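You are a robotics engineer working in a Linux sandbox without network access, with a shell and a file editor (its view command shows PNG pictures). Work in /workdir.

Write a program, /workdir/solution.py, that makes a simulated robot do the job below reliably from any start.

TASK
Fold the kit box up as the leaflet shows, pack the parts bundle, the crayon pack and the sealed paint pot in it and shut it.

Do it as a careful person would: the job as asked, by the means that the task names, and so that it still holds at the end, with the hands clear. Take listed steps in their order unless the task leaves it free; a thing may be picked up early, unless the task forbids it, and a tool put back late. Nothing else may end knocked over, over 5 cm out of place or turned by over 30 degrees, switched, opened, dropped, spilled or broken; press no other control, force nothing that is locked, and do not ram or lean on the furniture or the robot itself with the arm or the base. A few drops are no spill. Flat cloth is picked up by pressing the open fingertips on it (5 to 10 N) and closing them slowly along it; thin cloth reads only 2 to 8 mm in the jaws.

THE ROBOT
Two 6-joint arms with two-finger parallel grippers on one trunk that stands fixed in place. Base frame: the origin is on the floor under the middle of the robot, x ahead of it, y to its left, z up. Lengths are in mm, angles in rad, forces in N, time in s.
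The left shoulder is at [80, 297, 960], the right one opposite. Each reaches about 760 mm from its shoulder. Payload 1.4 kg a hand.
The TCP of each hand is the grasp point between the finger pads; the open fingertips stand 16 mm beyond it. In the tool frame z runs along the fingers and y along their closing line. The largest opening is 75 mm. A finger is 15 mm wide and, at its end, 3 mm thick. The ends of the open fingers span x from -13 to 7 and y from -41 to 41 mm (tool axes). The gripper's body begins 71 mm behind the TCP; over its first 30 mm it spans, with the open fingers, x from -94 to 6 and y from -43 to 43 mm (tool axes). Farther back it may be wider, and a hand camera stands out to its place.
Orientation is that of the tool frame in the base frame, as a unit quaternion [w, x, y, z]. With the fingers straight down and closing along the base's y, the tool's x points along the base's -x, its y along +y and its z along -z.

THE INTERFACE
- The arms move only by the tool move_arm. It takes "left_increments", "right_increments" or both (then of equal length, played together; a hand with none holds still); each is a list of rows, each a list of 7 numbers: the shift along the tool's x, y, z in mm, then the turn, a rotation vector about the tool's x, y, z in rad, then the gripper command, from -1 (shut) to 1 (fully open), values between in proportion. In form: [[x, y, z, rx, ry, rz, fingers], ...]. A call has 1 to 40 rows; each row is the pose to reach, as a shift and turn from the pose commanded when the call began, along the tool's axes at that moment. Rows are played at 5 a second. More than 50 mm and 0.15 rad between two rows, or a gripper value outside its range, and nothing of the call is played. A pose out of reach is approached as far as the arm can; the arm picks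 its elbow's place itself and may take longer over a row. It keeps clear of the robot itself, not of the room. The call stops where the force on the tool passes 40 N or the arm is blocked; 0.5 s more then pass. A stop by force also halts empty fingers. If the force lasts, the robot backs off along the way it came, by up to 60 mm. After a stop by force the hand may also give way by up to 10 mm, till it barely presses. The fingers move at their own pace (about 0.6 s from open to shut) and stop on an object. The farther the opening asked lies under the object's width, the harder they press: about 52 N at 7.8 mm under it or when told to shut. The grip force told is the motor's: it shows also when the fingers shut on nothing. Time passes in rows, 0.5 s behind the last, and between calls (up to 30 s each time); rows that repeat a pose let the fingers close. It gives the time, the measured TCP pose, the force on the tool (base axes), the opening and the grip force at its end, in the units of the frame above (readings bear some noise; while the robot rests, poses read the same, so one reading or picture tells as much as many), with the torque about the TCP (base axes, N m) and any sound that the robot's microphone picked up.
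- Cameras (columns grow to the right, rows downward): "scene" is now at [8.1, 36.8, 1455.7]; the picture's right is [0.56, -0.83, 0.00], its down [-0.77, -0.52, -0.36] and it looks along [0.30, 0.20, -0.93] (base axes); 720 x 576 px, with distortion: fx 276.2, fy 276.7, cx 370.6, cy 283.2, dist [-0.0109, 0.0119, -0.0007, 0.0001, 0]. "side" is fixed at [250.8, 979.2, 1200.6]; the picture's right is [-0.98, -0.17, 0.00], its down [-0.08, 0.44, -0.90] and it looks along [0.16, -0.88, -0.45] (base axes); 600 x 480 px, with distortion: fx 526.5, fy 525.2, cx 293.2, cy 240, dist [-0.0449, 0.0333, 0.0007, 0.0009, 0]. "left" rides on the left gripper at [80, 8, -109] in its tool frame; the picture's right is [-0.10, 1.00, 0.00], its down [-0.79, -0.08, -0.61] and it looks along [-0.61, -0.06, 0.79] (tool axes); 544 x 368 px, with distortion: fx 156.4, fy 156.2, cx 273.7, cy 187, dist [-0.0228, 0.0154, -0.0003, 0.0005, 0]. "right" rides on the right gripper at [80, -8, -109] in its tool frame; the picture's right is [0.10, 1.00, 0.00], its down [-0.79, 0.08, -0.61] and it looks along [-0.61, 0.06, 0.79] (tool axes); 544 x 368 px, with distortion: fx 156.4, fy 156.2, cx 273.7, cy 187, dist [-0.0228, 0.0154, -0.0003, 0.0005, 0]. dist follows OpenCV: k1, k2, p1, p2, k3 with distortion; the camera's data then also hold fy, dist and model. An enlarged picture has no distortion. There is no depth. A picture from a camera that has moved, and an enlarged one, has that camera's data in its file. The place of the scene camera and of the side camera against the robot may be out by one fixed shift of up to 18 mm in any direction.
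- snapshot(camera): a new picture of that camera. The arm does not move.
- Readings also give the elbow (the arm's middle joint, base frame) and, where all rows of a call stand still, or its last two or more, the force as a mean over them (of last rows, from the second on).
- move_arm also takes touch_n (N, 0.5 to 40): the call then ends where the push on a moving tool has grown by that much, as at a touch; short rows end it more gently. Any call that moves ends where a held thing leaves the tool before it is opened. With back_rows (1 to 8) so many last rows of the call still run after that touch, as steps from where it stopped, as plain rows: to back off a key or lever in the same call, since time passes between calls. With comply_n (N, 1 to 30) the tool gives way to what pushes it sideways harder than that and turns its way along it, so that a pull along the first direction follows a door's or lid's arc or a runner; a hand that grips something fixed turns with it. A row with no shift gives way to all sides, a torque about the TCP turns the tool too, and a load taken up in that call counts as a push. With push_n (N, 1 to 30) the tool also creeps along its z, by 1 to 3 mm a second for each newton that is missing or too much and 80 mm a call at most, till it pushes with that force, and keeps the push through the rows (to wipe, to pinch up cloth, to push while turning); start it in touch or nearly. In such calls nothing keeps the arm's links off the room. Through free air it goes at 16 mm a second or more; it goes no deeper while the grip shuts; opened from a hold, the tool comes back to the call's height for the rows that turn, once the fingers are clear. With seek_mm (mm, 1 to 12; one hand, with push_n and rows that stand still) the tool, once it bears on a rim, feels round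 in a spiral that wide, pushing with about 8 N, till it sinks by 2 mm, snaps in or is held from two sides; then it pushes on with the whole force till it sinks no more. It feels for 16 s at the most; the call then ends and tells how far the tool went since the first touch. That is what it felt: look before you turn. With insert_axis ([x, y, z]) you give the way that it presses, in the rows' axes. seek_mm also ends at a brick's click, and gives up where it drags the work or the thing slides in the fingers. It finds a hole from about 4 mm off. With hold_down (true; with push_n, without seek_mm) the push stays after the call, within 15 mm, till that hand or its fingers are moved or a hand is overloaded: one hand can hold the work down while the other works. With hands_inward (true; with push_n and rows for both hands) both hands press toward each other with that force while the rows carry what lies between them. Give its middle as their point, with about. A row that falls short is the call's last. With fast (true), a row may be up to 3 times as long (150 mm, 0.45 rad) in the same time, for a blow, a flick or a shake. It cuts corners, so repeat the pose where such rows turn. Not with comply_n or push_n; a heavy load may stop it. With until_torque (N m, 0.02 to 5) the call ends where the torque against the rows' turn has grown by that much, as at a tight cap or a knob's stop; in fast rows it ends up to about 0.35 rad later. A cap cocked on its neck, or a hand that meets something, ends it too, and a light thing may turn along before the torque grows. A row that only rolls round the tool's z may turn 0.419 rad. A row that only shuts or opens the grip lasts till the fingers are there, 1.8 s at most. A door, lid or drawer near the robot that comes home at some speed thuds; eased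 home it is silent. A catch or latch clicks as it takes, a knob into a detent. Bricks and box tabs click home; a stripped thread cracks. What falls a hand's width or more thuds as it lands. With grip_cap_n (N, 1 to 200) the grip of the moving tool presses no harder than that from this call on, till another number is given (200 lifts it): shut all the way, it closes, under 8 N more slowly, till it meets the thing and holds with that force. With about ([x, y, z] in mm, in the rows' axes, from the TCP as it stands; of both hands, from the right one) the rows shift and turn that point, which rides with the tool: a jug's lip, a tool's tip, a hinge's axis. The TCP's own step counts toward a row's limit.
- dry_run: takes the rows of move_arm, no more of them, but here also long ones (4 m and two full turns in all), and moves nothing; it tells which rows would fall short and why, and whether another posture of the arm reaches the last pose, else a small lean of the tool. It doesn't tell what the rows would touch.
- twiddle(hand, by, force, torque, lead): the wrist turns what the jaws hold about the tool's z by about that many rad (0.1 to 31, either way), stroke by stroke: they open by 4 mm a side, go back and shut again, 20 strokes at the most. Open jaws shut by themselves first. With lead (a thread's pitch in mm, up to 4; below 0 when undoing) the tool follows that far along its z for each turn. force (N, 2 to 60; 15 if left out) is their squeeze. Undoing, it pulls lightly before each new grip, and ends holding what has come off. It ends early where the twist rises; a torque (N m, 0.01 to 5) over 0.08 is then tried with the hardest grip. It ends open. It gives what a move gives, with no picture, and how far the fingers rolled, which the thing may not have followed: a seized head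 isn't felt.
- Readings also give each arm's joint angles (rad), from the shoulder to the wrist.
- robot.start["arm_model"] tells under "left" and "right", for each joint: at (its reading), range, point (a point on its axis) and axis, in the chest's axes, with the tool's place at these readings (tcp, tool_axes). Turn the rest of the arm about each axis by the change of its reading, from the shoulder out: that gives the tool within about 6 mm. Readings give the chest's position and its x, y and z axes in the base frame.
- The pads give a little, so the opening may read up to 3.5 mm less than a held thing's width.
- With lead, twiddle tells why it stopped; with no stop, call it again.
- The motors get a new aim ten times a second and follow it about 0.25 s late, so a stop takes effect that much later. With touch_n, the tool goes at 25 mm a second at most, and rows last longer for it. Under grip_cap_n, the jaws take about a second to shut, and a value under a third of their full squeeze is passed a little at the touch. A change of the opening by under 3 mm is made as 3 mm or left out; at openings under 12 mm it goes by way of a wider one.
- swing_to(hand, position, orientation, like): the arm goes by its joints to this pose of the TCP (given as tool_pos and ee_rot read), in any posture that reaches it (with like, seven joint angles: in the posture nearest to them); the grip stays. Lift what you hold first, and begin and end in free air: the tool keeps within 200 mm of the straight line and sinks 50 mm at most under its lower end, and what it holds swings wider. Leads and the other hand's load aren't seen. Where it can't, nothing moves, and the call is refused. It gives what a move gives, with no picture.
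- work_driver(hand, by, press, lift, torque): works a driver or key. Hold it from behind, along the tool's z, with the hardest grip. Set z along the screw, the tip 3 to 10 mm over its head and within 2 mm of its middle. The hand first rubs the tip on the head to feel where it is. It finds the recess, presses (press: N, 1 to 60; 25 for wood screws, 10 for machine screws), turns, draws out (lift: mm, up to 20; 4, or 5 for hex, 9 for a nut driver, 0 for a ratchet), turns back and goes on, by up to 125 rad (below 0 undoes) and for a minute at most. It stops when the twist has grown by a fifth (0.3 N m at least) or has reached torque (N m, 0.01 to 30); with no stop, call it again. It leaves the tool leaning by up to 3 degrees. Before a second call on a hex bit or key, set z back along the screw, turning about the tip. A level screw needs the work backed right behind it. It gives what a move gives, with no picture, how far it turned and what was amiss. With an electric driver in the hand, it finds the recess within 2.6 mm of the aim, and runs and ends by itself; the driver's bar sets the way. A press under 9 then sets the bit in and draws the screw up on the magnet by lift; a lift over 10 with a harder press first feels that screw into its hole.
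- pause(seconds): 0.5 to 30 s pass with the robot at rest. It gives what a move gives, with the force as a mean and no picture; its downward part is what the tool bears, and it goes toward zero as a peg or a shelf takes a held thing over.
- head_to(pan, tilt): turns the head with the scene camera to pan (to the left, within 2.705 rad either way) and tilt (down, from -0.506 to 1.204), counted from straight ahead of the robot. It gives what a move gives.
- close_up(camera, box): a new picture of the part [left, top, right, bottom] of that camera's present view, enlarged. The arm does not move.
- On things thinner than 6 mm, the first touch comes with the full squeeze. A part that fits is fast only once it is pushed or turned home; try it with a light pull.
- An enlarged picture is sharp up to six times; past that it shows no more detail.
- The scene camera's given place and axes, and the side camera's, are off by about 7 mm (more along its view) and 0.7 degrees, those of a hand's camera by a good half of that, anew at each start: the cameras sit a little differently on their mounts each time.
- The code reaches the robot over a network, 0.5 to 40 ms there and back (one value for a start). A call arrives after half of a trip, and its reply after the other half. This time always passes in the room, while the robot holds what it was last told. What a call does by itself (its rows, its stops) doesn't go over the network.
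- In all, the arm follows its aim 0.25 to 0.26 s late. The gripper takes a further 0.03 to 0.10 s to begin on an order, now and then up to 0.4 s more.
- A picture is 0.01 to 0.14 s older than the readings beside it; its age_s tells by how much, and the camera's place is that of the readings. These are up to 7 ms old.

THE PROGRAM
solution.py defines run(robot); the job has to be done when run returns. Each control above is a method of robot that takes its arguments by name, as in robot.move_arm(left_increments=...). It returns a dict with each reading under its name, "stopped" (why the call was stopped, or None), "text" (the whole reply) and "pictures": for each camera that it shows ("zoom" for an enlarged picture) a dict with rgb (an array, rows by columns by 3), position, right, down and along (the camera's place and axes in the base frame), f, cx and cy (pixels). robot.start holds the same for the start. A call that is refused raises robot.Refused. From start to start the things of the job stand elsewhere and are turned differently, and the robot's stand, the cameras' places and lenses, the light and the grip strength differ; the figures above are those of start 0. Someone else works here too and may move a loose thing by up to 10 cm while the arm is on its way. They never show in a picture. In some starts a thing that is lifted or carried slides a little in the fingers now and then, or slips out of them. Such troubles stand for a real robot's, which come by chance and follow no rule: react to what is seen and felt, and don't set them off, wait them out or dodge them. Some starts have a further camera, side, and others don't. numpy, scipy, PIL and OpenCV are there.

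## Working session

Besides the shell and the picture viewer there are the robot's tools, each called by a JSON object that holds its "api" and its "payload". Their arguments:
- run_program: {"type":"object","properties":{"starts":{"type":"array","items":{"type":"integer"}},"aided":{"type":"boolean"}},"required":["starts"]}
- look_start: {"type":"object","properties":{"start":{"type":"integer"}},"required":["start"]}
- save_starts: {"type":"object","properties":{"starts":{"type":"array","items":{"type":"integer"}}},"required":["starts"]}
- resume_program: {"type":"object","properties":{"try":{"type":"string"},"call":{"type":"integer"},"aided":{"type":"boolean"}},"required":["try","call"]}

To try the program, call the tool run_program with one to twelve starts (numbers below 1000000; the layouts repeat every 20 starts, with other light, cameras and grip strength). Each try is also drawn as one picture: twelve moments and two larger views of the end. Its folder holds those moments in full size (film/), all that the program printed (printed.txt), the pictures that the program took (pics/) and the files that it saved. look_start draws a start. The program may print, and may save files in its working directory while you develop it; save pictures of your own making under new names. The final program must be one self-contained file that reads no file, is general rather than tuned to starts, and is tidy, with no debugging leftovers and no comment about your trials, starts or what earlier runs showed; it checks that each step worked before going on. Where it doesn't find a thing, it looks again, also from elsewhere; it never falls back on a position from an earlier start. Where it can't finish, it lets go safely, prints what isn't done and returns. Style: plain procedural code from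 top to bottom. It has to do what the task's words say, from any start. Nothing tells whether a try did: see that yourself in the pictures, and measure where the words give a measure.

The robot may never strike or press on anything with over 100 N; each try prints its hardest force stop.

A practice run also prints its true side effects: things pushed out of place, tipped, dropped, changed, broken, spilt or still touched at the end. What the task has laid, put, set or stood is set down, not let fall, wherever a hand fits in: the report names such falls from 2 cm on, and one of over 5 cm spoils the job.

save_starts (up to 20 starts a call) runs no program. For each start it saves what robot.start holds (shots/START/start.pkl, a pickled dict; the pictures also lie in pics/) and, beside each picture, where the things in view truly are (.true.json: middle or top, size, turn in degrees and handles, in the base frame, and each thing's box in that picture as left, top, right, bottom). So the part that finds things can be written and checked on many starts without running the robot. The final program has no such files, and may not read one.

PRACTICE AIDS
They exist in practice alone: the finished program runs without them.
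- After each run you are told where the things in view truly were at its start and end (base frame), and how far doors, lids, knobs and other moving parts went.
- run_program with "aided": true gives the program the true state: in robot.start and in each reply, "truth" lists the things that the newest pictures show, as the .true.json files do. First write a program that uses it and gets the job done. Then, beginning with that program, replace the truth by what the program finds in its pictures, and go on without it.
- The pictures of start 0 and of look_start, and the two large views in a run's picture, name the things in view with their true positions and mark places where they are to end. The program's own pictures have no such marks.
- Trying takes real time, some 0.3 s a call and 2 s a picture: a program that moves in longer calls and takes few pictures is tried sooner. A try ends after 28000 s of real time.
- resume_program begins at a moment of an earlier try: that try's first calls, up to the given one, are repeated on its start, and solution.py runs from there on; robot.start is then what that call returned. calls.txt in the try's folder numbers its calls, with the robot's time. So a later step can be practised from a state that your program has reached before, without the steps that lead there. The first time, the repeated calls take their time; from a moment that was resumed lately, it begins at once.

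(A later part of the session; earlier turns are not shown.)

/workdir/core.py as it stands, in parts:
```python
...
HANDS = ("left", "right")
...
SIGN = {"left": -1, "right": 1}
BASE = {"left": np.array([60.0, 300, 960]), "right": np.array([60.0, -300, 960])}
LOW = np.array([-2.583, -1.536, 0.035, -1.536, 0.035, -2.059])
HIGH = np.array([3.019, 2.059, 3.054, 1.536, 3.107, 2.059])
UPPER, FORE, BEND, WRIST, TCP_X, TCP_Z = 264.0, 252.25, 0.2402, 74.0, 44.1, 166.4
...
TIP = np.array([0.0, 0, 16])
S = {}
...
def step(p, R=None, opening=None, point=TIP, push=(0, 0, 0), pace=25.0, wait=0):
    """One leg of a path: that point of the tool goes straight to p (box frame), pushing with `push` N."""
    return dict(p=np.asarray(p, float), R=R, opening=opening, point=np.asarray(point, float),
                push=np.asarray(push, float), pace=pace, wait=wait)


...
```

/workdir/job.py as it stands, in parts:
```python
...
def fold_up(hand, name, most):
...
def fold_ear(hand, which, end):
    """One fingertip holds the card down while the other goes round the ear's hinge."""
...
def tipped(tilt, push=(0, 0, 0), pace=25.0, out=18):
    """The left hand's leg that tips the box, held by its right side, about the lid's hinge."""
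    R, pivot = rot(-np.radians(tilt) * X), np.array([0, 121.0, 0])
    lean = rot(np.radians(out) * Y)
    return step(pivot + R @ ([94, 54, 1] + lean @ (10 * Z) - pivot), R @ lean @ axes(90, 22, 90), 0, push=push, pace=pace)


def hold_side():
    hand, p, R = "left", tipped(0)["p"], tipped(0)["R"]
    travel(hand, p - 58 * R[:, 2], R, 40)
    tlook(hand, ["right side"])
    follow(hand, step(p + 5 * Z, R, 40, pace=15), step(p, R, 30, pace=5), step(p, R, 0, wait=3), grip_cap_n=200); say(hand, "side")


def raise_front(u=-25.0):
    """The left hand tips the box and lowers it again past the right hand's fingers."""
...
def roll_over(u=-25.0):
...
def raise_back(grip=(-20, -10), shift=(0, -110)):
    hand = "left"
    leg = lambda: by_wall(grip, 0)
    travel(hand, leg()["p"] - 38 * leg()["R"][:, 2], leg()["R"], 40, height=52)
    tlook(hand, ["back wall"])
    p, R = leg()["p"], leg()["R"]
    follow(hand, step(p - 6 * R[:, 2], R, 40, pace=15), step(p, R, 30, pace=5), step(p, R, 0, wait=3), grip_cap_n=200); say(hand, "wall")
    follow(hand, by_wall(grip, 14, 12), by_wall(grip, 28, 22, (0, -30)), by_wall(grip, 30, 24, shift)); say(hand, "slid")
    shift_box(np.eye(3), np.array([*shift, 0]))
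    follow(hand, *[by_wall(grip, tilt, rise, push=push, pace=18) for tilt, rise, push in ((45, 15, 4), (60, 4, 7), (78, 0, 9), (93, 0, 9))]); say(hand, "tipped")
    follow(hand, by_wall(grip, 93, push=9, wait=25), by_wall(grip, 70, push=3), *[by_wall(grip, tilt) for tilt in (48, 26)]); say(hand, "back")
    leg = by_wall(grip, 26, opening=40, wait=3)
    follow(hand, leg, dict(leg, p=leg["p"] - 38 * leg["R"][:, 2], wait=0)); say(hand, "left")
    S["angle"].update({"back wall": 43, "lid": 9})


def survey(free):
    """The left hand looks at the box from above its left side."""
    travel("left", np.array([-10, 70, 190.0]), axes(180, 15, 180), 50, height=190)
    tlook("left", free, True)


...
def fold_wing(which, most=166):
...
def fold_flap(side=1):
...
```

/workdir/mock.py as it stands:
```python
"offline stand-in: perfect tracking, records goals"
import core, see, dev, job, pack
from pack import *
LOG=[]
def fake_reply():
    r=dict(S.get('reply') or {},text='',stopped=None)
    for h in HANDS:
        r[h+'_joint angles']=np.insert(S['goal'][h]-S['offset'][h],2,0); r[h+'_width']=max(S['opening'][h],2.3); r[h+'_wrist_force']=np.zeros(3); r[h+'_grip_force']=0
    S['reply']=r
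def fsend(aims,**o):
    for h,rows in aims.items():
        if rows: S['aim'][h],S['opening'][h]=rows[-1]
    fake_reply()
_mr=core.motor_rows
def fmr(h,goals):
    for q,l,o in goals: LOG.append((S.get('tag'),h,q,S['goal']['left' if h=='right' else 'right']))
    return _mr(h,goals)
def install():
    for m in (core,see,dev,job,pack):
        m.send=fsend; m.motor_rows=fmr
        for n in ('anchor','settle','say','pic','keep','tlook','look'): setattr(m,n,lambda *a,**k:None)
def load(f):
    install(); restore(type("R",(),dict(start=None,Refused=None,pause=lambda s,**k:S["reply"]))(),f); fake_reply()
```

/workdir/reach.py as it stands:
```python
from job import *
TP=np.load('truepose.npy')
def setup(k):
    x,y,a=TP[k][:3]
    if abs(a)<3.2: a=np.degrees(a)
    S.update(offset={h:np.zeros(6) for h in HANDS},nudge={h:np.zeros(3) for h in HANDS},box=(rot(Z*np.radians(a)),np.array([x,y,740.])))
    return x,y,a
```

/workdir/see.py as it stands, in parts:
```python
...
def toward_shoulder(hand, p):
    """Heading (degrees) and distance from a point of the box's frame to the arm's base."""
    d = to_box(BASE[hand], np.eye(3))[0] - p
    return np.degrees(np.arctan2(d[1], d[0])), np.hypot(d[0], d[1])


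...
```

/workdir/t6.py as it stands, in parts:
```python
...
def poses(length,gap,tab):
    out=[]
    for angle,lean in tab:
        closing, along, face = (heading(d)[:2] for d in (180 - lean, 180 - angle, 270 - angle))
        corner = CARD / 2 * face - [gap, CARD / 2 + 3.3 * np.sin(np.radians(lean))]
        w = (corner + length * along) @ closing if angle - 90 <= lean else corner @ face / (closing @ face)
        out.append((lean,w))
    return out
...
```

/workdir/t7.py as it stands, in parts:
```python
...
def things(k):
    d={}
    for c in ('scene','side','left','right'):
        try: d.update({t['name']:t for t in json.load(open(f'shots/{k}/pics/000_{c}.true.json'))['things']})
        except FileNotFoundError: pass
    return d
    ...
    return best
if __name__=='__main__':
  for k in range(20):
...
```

View /workdir/pics/m.png

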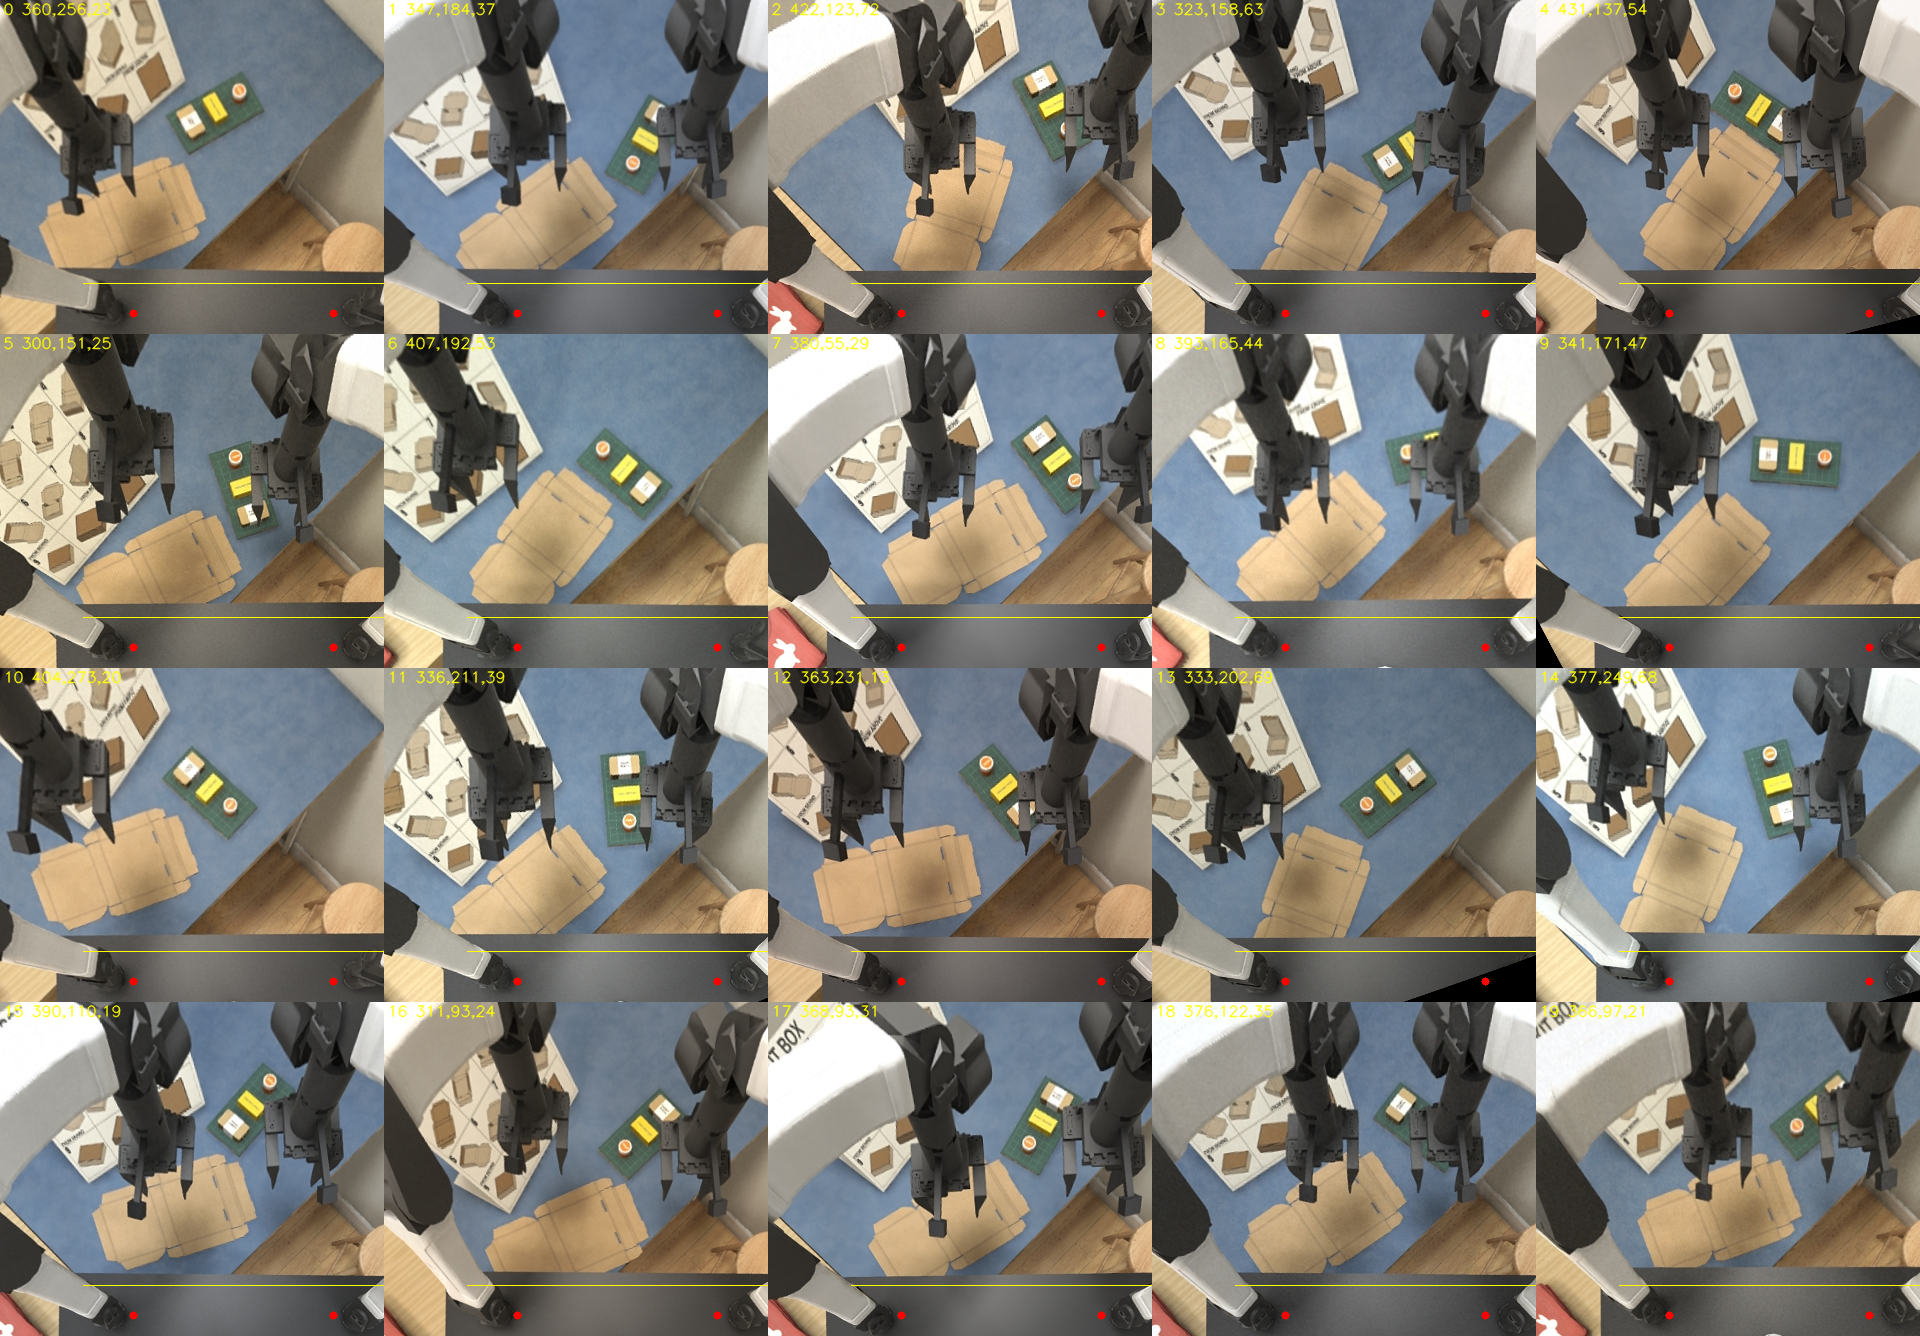

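```bash
cd /workdir && cat > feas.py <<'E'
"tool poses of each stage in the box frame, and their margins for many box poses"
import core, see, dev, job, pack
from t7 import *
from pack import *
REC=[]; CUR={}
def rfollow(hand,*legs,**o):
    for l in legs:
        R=CUR[hand][1] if l['R'] is None else l['R']; p=l['p']-R@l['point']; CUR[hand]=(p,R); REC.append((hand,p,R))
        if l['opening'] is not None: S['reply'][hand+'_width']=max(l['opening'],2.3)
def rtravel(hand,p,R,opening,point=TIP,height=75): rfollow(hand,step(p,R,opening,point))
OPT={}
for m in (core,see,dev,job,pack):
    m.follow=rfollow; m.travel=rtravel; m.where=lambda h,point=TIP:CUR[h][0]+CUR[h][1]@np.array(point)
    m.together=lambda legs,**o:[rfollow(h,*l) for h,l in legs.items()]
    m.best_side=lambda *a:OPT['side']; m.front_lean=lambda *a:OPT['aside']
    for n in ('anchor','settle','say','pic','keep','tlook','look','lift','park','shift_box','print'): setattr(m,n,lambda *a,**k:None)
S.update(reply={'left_width':0,'right_width':0},robot=type('R',(),dict(pause=lambda s,**k:S['reply']))()); setup(18)
def record(f,**opt):
    OPT.update(opt); REC.clear(); S['angle']={'back wall':37,'lid':8}; f(); out={}
    for h in HANDS:
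        r=[x for x in REC if x[0]==h]
        if r: out[h]=(np.array([x[1] for x in r]),np.array([x[2] for x in r]))
    return out
def margins(hand,P,Rs,poses):
    "poses (n,3) x,y,yaw -> room (n), plate clearance (n), body points (n,m,2)"
    a=np.radians(poses[:,2]); RB=Rotation.from_rotvec(a[:,None]*Z).as_matrix(); tB=np.column_stack([poses[:,:2],0*a+740])
    p=np.einsum('nij,mj->nmi',RB,P)+tB[:,None]; R=np.einsum('nij,mjk->nmik',RB,Rs); x,z=R[...,0],R[...,2]; s=SIGN[hand]
    w=p-TCP_X*x-TCP_Z*z-BASE[hand]; sw=np.arctan2(w[...,1],w[...,0]); out=np.stack([np.cos(sw),np.sin(sw),0*sw],-1); dot=lambda a,b:(a*b).sum(-1)
    pitch=np.arctan2(dot(z,out),z[...,2])%(2*np.pi); yaw=np.arcsin(np.clip(z[...,1]*out[...,0]-z[...,0]*out[...,1],-1,1))
    x0=np.cos(pitch)[...,None]*out-np.sin(pitch)[...,None]*Z; roll=np.arctan2(dot(x,np.cross(z,x0)),dot(x,x0))
    A,B=dot(w,out)-20-WRIST*np.sin(pitch),w[...,2]-WRIST*np.cos(pitch); span=np.hypot(A,B)
    el=np.arccos(np.clip((span**2-UPPER**2-FORE**2)/(2*UPPER*FORE),-1,.98)); sh=np.arctan2(A,B)-np.arctan2(FORE*np.sin(el),UPPER+FORE*np.cos(el))
    q=np.stack([s*sw,sh,el+BEND,pitch-sh-el-BEND,np.pi/2-s*yaw,s*roll],-1)
    room=np.minimum(np.minimum(q-LOW,HIGH-q).min(-1),(UPPER+FORE-8-span)/100)
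    body=[(p+R@np.array(b),r) for b,r in (((-44,0,-85),52),((-44,0,-130),52),((-44,0,-166),50),((80,8,-109),20))]
    body.append((w+BASE[hand]-WRIST*(np.sin(pitch)[...,None]*out+np.cos(pitch)[...,None]*Z),45))
    d=np.min([np.hypot(np.maximum(b[...,0]-150,0),np.maximum(abs(b[...,2]-905)-15,0))-r for b,r in body],0)
    return room,d,body
def both_(fs): return lambda:[f() for f in fs]
STAGES={'LS':[record(lambda:job.fold_up('left','left side',143),side=s) for s in (1,-1)],
 'RS':[record(lambda:job.fold_up('left','right side',143),side=s) for s in (1,-1)],
 'Fear':[record(lambda:[job.fold_ear('left',w,'front') for w in HANDS])],
 'front':[record(lambda:(job.hold_side(),job.raise_front(),job.roll_over()),aside=a) for a in (10,20,30,40)],
 'Bear':[record(lambda:[job.fold_ear('left',w,'back') for w in HANDS])],
 'back':[record(lambda:job.raise_back(g,(0,0))) for g in ((-20,-10),(0,-10),(20,0),(-20,-20),(20,-15))],
 'RW':[record(lambda:job.fold_wing('right'))],'LW':[record(lambda:job.fold_wing('left'))],
 'flap':[record(lambda:job.fold_flap(s)) for s in (1,-1)],
 'shut':[record(job.shut,aside=a) for a in (10,20,30,40)]}
def score(name,poses):
    best=np.full(len(poses),-9.)
    for o in STAGES[name]:
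        m=[margins(h,*v,poses) for h,v in o.items()]
        best=np.maximum(best,np.min([np.minimum(r.min(1),d.min(1)/100) for r,d,_ in m],0))
    return best
if __name__=='__main__':
    P=np.array([setup(k) for k in range(20)]); sc={n:score(n,P) for n in STAGES}
    print('k   x   y yaw '+' '.join(f'{n:>5}' for n in sc))
    for k in range(20): print(f'{k:2d} %3.0f %3.0f %2.0f '%tuple(P[k])+' '.join(f'{100*sc[n][k]:5.0f}' for n in sc))
    xs,ys=np.arange(600,240,-8.),np.arange(330,-150,-8.); rows=[]
    for yaw in (20,35,50,65):
        G=np.array([(x,y,yaw) for x in xs for y in ys]); row=[]
        for n in STAGES:
            s=score(n,G).reshape(len(xs),-1); im=np.zeros(s.shape+(3,),np.uint8)+60; im[s>0]=(0,140,200); im[s>.08]=(0,200,0); im[s>.25]=(200,255,200)
            im=cv2.resize(im,None,fx=3,fy=3,interpolation=0)
            for x in (300,400,500): im[int((600-x)*3/8)]=0
            for y in (0,100,200): im[:,int((330-y)*3/8)]=0
            cv2.putText(im,f'{n} {yaw}',(2,12),0,.45,(255,255,255)); im[:,-2:]=255; im[-2:]=255; row.append(im)
        rows.append(np.hstack(row))
    cv2.imwrite('pics/m.png',np.vstack(rows))
E
python3 feas.py
```

```text
k   x   y yaw    LS    RS  Fear front  Bear  back    RW    LW  flap  shut
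 0 360 256 23    44    41    69    12   -18   -30   -99   -81   -20    36
 1 347 184 37    35    49    59    56    32    17   -99   -52   -41    28
 2 422 123 72    34    53   -24   -47    63   -37   -14   -52   -52   -30
 3 323 158 63    29    71    61    22   -18   -35   -40   -52   -52   -15
 4 431 137 54    50    23   -29     9    65    -9     6   -52   -43    23
 5 300 151 25   -11    56    67    43     7    17   -92  -103   -21     3
 6 407 192 53    55    40    12    10    51     6   -28   -52   -52    27
 7 380  55 29    36     6   -28    57    70    -7   -18   -52   -20    22
 8 393 165 44    52    38    15    55    51    25   -43   -52   -33    28
 9 341 171 47    33    57    58    55    19    16   -79   -52   -52    -8
10 404 273 20    29    23    58   -11   -26   -30   -96  -100   -19    22
11 336 211 39    24    54    66    50    20    25   -99   -77   -52    11
12 363 231 13    40    37    65     3   -28   -37  -104   -83   -15    36
13 333 202 69    47    71    64    -4   -18   -44   -52   -52   -52   -15
14 377 249 68    75    58    54   -59    25   -24   -43   -52   -52   -44
15 390 110 19    27     5    -1    36    27     8   -75   -76    26    25
16 311  93 24     1    48    49    48    17    20   -77   -52   -20    16
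17 368  93 31    47    33     4    55    57    24   -38   -52   -20    27
18 376 122 35    49    36    12    55    54    23   -45   -52   -20    28
19 366  97 21    38    25    10    50    39    20   -68   -52    -7    27
```

View /workdir/pics/m.png

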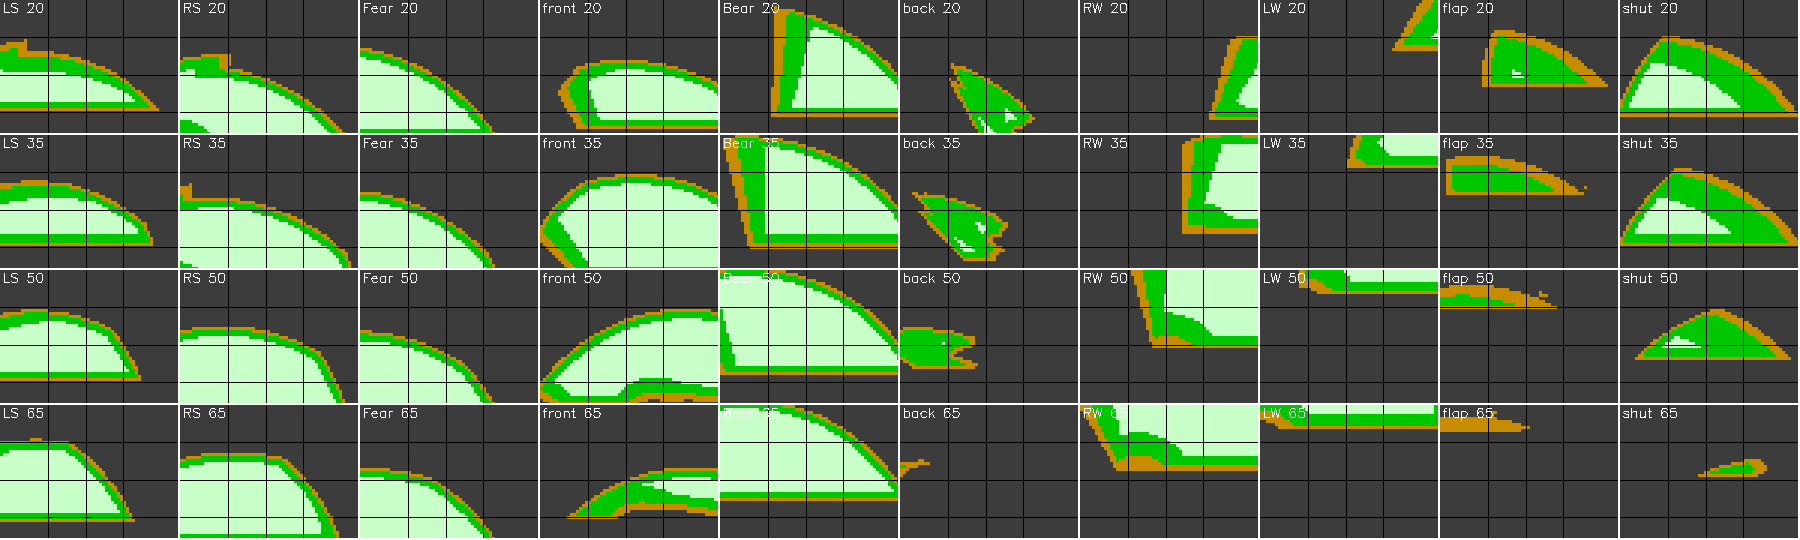

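```bash
cd /workdir && cat > f2.py <<'E'
from feas import *
def wing(which,T,most=166):
    def f():
        S['angle']={'back wall':min(T-8,45),'lid':T-min(T-8,45)}; job.fold_wing(which,most)
    return [record(f)]
o=wing('left',45)[0]['left']; r,d,b=margins('left',*o,np.array([[458,30,32.]]))
print(r.round(2),d.round(0)); print([ (x[0][0].round(),x[1]) for x,_ in [((bb[0],rr),0) for bb,rr in b]])
names=[]
for T in (55,65,75,85,95):
    for w in HANDS: STAGES[f'{w[0]}W{T}']=wing(w,T); names.append(f'{w[0]}W{T}')
def show(names,yaws=(25,35,45)):
    xs,ys=np.arange(600,240,-8.),np.arange(330,-150,-8.); rows=[]
    for yaw in yaws:
        G=np.array([(x,y,yaw) for x in xs for y in ys]); row=[]
        for n in names:
            s=score(n,G).reshape(len(xs),-1); im=np.zeros(s.shape+(3,),np.uint8)+60; im[s>0]=(0,140,200); im[s>.08]=(0,200,0); im[s>.25]=(200,255,200)
            im=cv2.resize(im,None,fx=3,fy=3,interpolation=0)
            for x in (300,400,500): im[int((600-x)*3/8)]=0
            for y in (0,100,200): im[:,int((330-y)*3/8)]=0
            cv2.putText(im,f'{n} {yaw}',(2,12),0,.45,(255,255,255)); im[:,-2:]=255; im[-2:]=255; row.append(im)
        rows.append(np.hstack(row))
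    cv2.imwrite('pics/m.png',np.vstack(rows))
if __name__=='__main__': show(names)
E
python3 f2.py
```

```text
[[ 0.1 -0.  -0.  -0.   0.1  0.3  0.4  0.5  0.6  0.6  0.7  0.6  0.6  0.6  0.7  0.7  0.6  0.6  0.6  0.7]] [[-24. -38. -35. -35. -14.  15.  46.  56.  46.  38.  34.  32.  32.  32.  32.  36.  42.  49.  49.  57.]]
[(array([142., 181., 948.]), 52), (array([118., 203., 979.]), 52), (array([  98.,  220., 1004.]), 50), (array([226., 268., 989.]), 20), (array([  76.,  266., 1058.]), 45)]
```

View /workdir/pics/m.png

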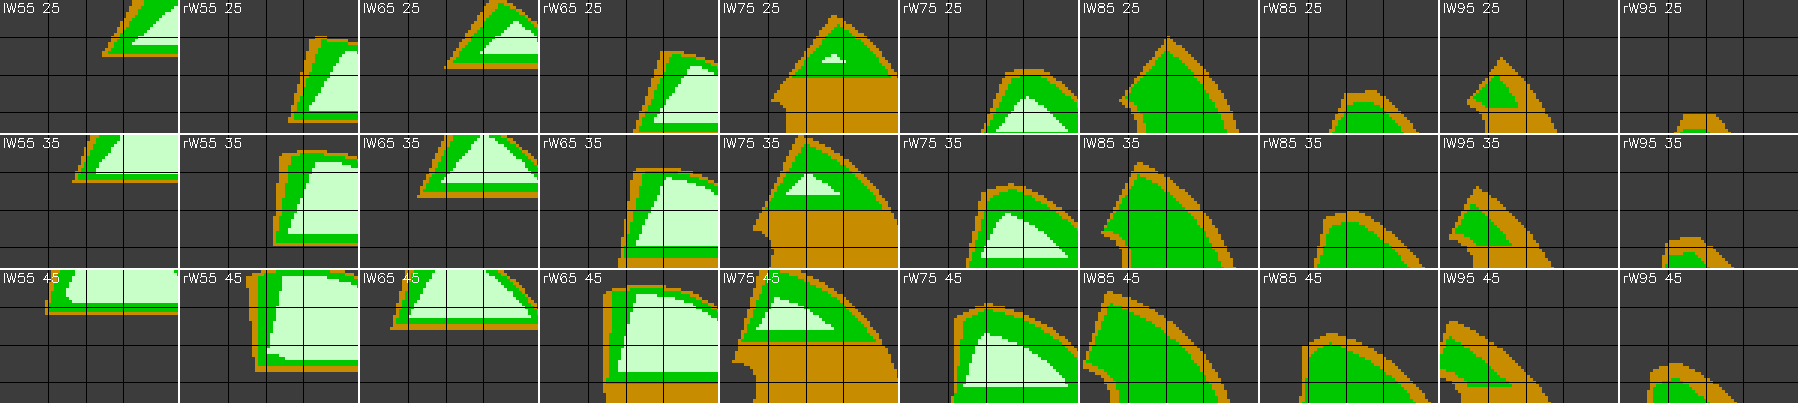

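```bash
cd /workdir
cat > t11.py <<'E'
from t7 import *
for k in range(20):
    setup(k); S['box']=(np.eye(3),np.array([0,0,740.])); d=things(k); s=''
    for n in ('parts bundle','crayon pack','sealed paint pot'):
        t=d[n]; p=np.array([*t['centre'][:2],9.]); s+=' |'
        for h in ('right','left'):
            b,r=toward_shoulder(h,p); s+=f" {h[0]}{r:.0f}"+(f"/{abs((t['yaw']-b+90)%180-90):2.0f}" if 'pot' not in n else '')
    print(f'{k:2d}',s)
E
python3 t11.py
```

```text
 0  | r692/ 6 l579/49 | r688/ 0 l642/54 | r693 l708
 1  | r587/43 l698/82 | r537/37 l619/81 | r493 l540
 2  | r686/79 l777/31 | r608/78 l739/26 | r530 l708
 3  | r527/ 0 l533/69 | r533/ 9 l609/72 | r551 l685
 4  | r597/60 l630/ 2 | r668/64 l638/ 9 | r741 l656
 5  | r450/76 l528/28 | r528/78 l571/36 | r606 l621
 6  | r512/67 l588/ 1 | r586/70 l595/ 9 | r661 l612
 7  | r622/72 l714/19 | r547/69 l693/12 | r474 l681
 8  | r581/ 7 l781/56 | r577/ 1 l715/53 | r585 l654
 9  | r631/34 l629/23 | r590/27 l665/30 | r559 l707
10  | r729/78 l627/26 | r651/76 l596/19 | r573 l574
11  | r659/70 l676/57 | r586/67 l611/53 | r513 l548
12  | r539/76 l604/13 | r617/78 l627/20 | r695 l659
13  | r636/18 l703/71 | r617/11 l627/69 | r607 l554
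14  | r539/77 l574/38 | r618/79 l626/44 | r696 l683
15  | r636/22 l635/78 | r669/28 l713/79 | r710 l792
16  | r624/29 l737/81 | r589/22 l658/79 | r564 l580
17  | r643/47 l785/84 | r587/42 l706/84 | r537 l626
18  | r652/61 l687/ 7 | r584/57 l682/ 1 | r520 l687
19  | r634/29 l795/77 | r599/22 l717/76 | r573 l640
```

```bash
cd /workdir && ls && wc -l core.py see.py job.py pack.py dev.py mock.py feas.py f2.py
```

```text
__pycache__
an1.py
an2.py
an3.py
an4.py
an4_19.pkl
an5.py
an6.py
cal18.pkl
core.py
dev.py
exp.py
f2.py
feas.py
geo.pkl
geo.py
job.py
lib.py
mock.py
mont.py
outl.py
pack.py
pics
r1.py
reach.py
runs
see.py
shots
show.sh
solution.py
start0
t1.py
t10.py
t11.py
t2.py
t3.py
t4.py
t5.py
t6.py
t7.py
t8.py
t9.py
tabulate.py
top.py
top2.py
truepose.npy
vis.py
  258 core.py
  256 see.py
  361 job.py
  131 pack.py
   58 dev.py
   23 mock.py
   69 feas.py
   23 f2.py
 1179 total
```

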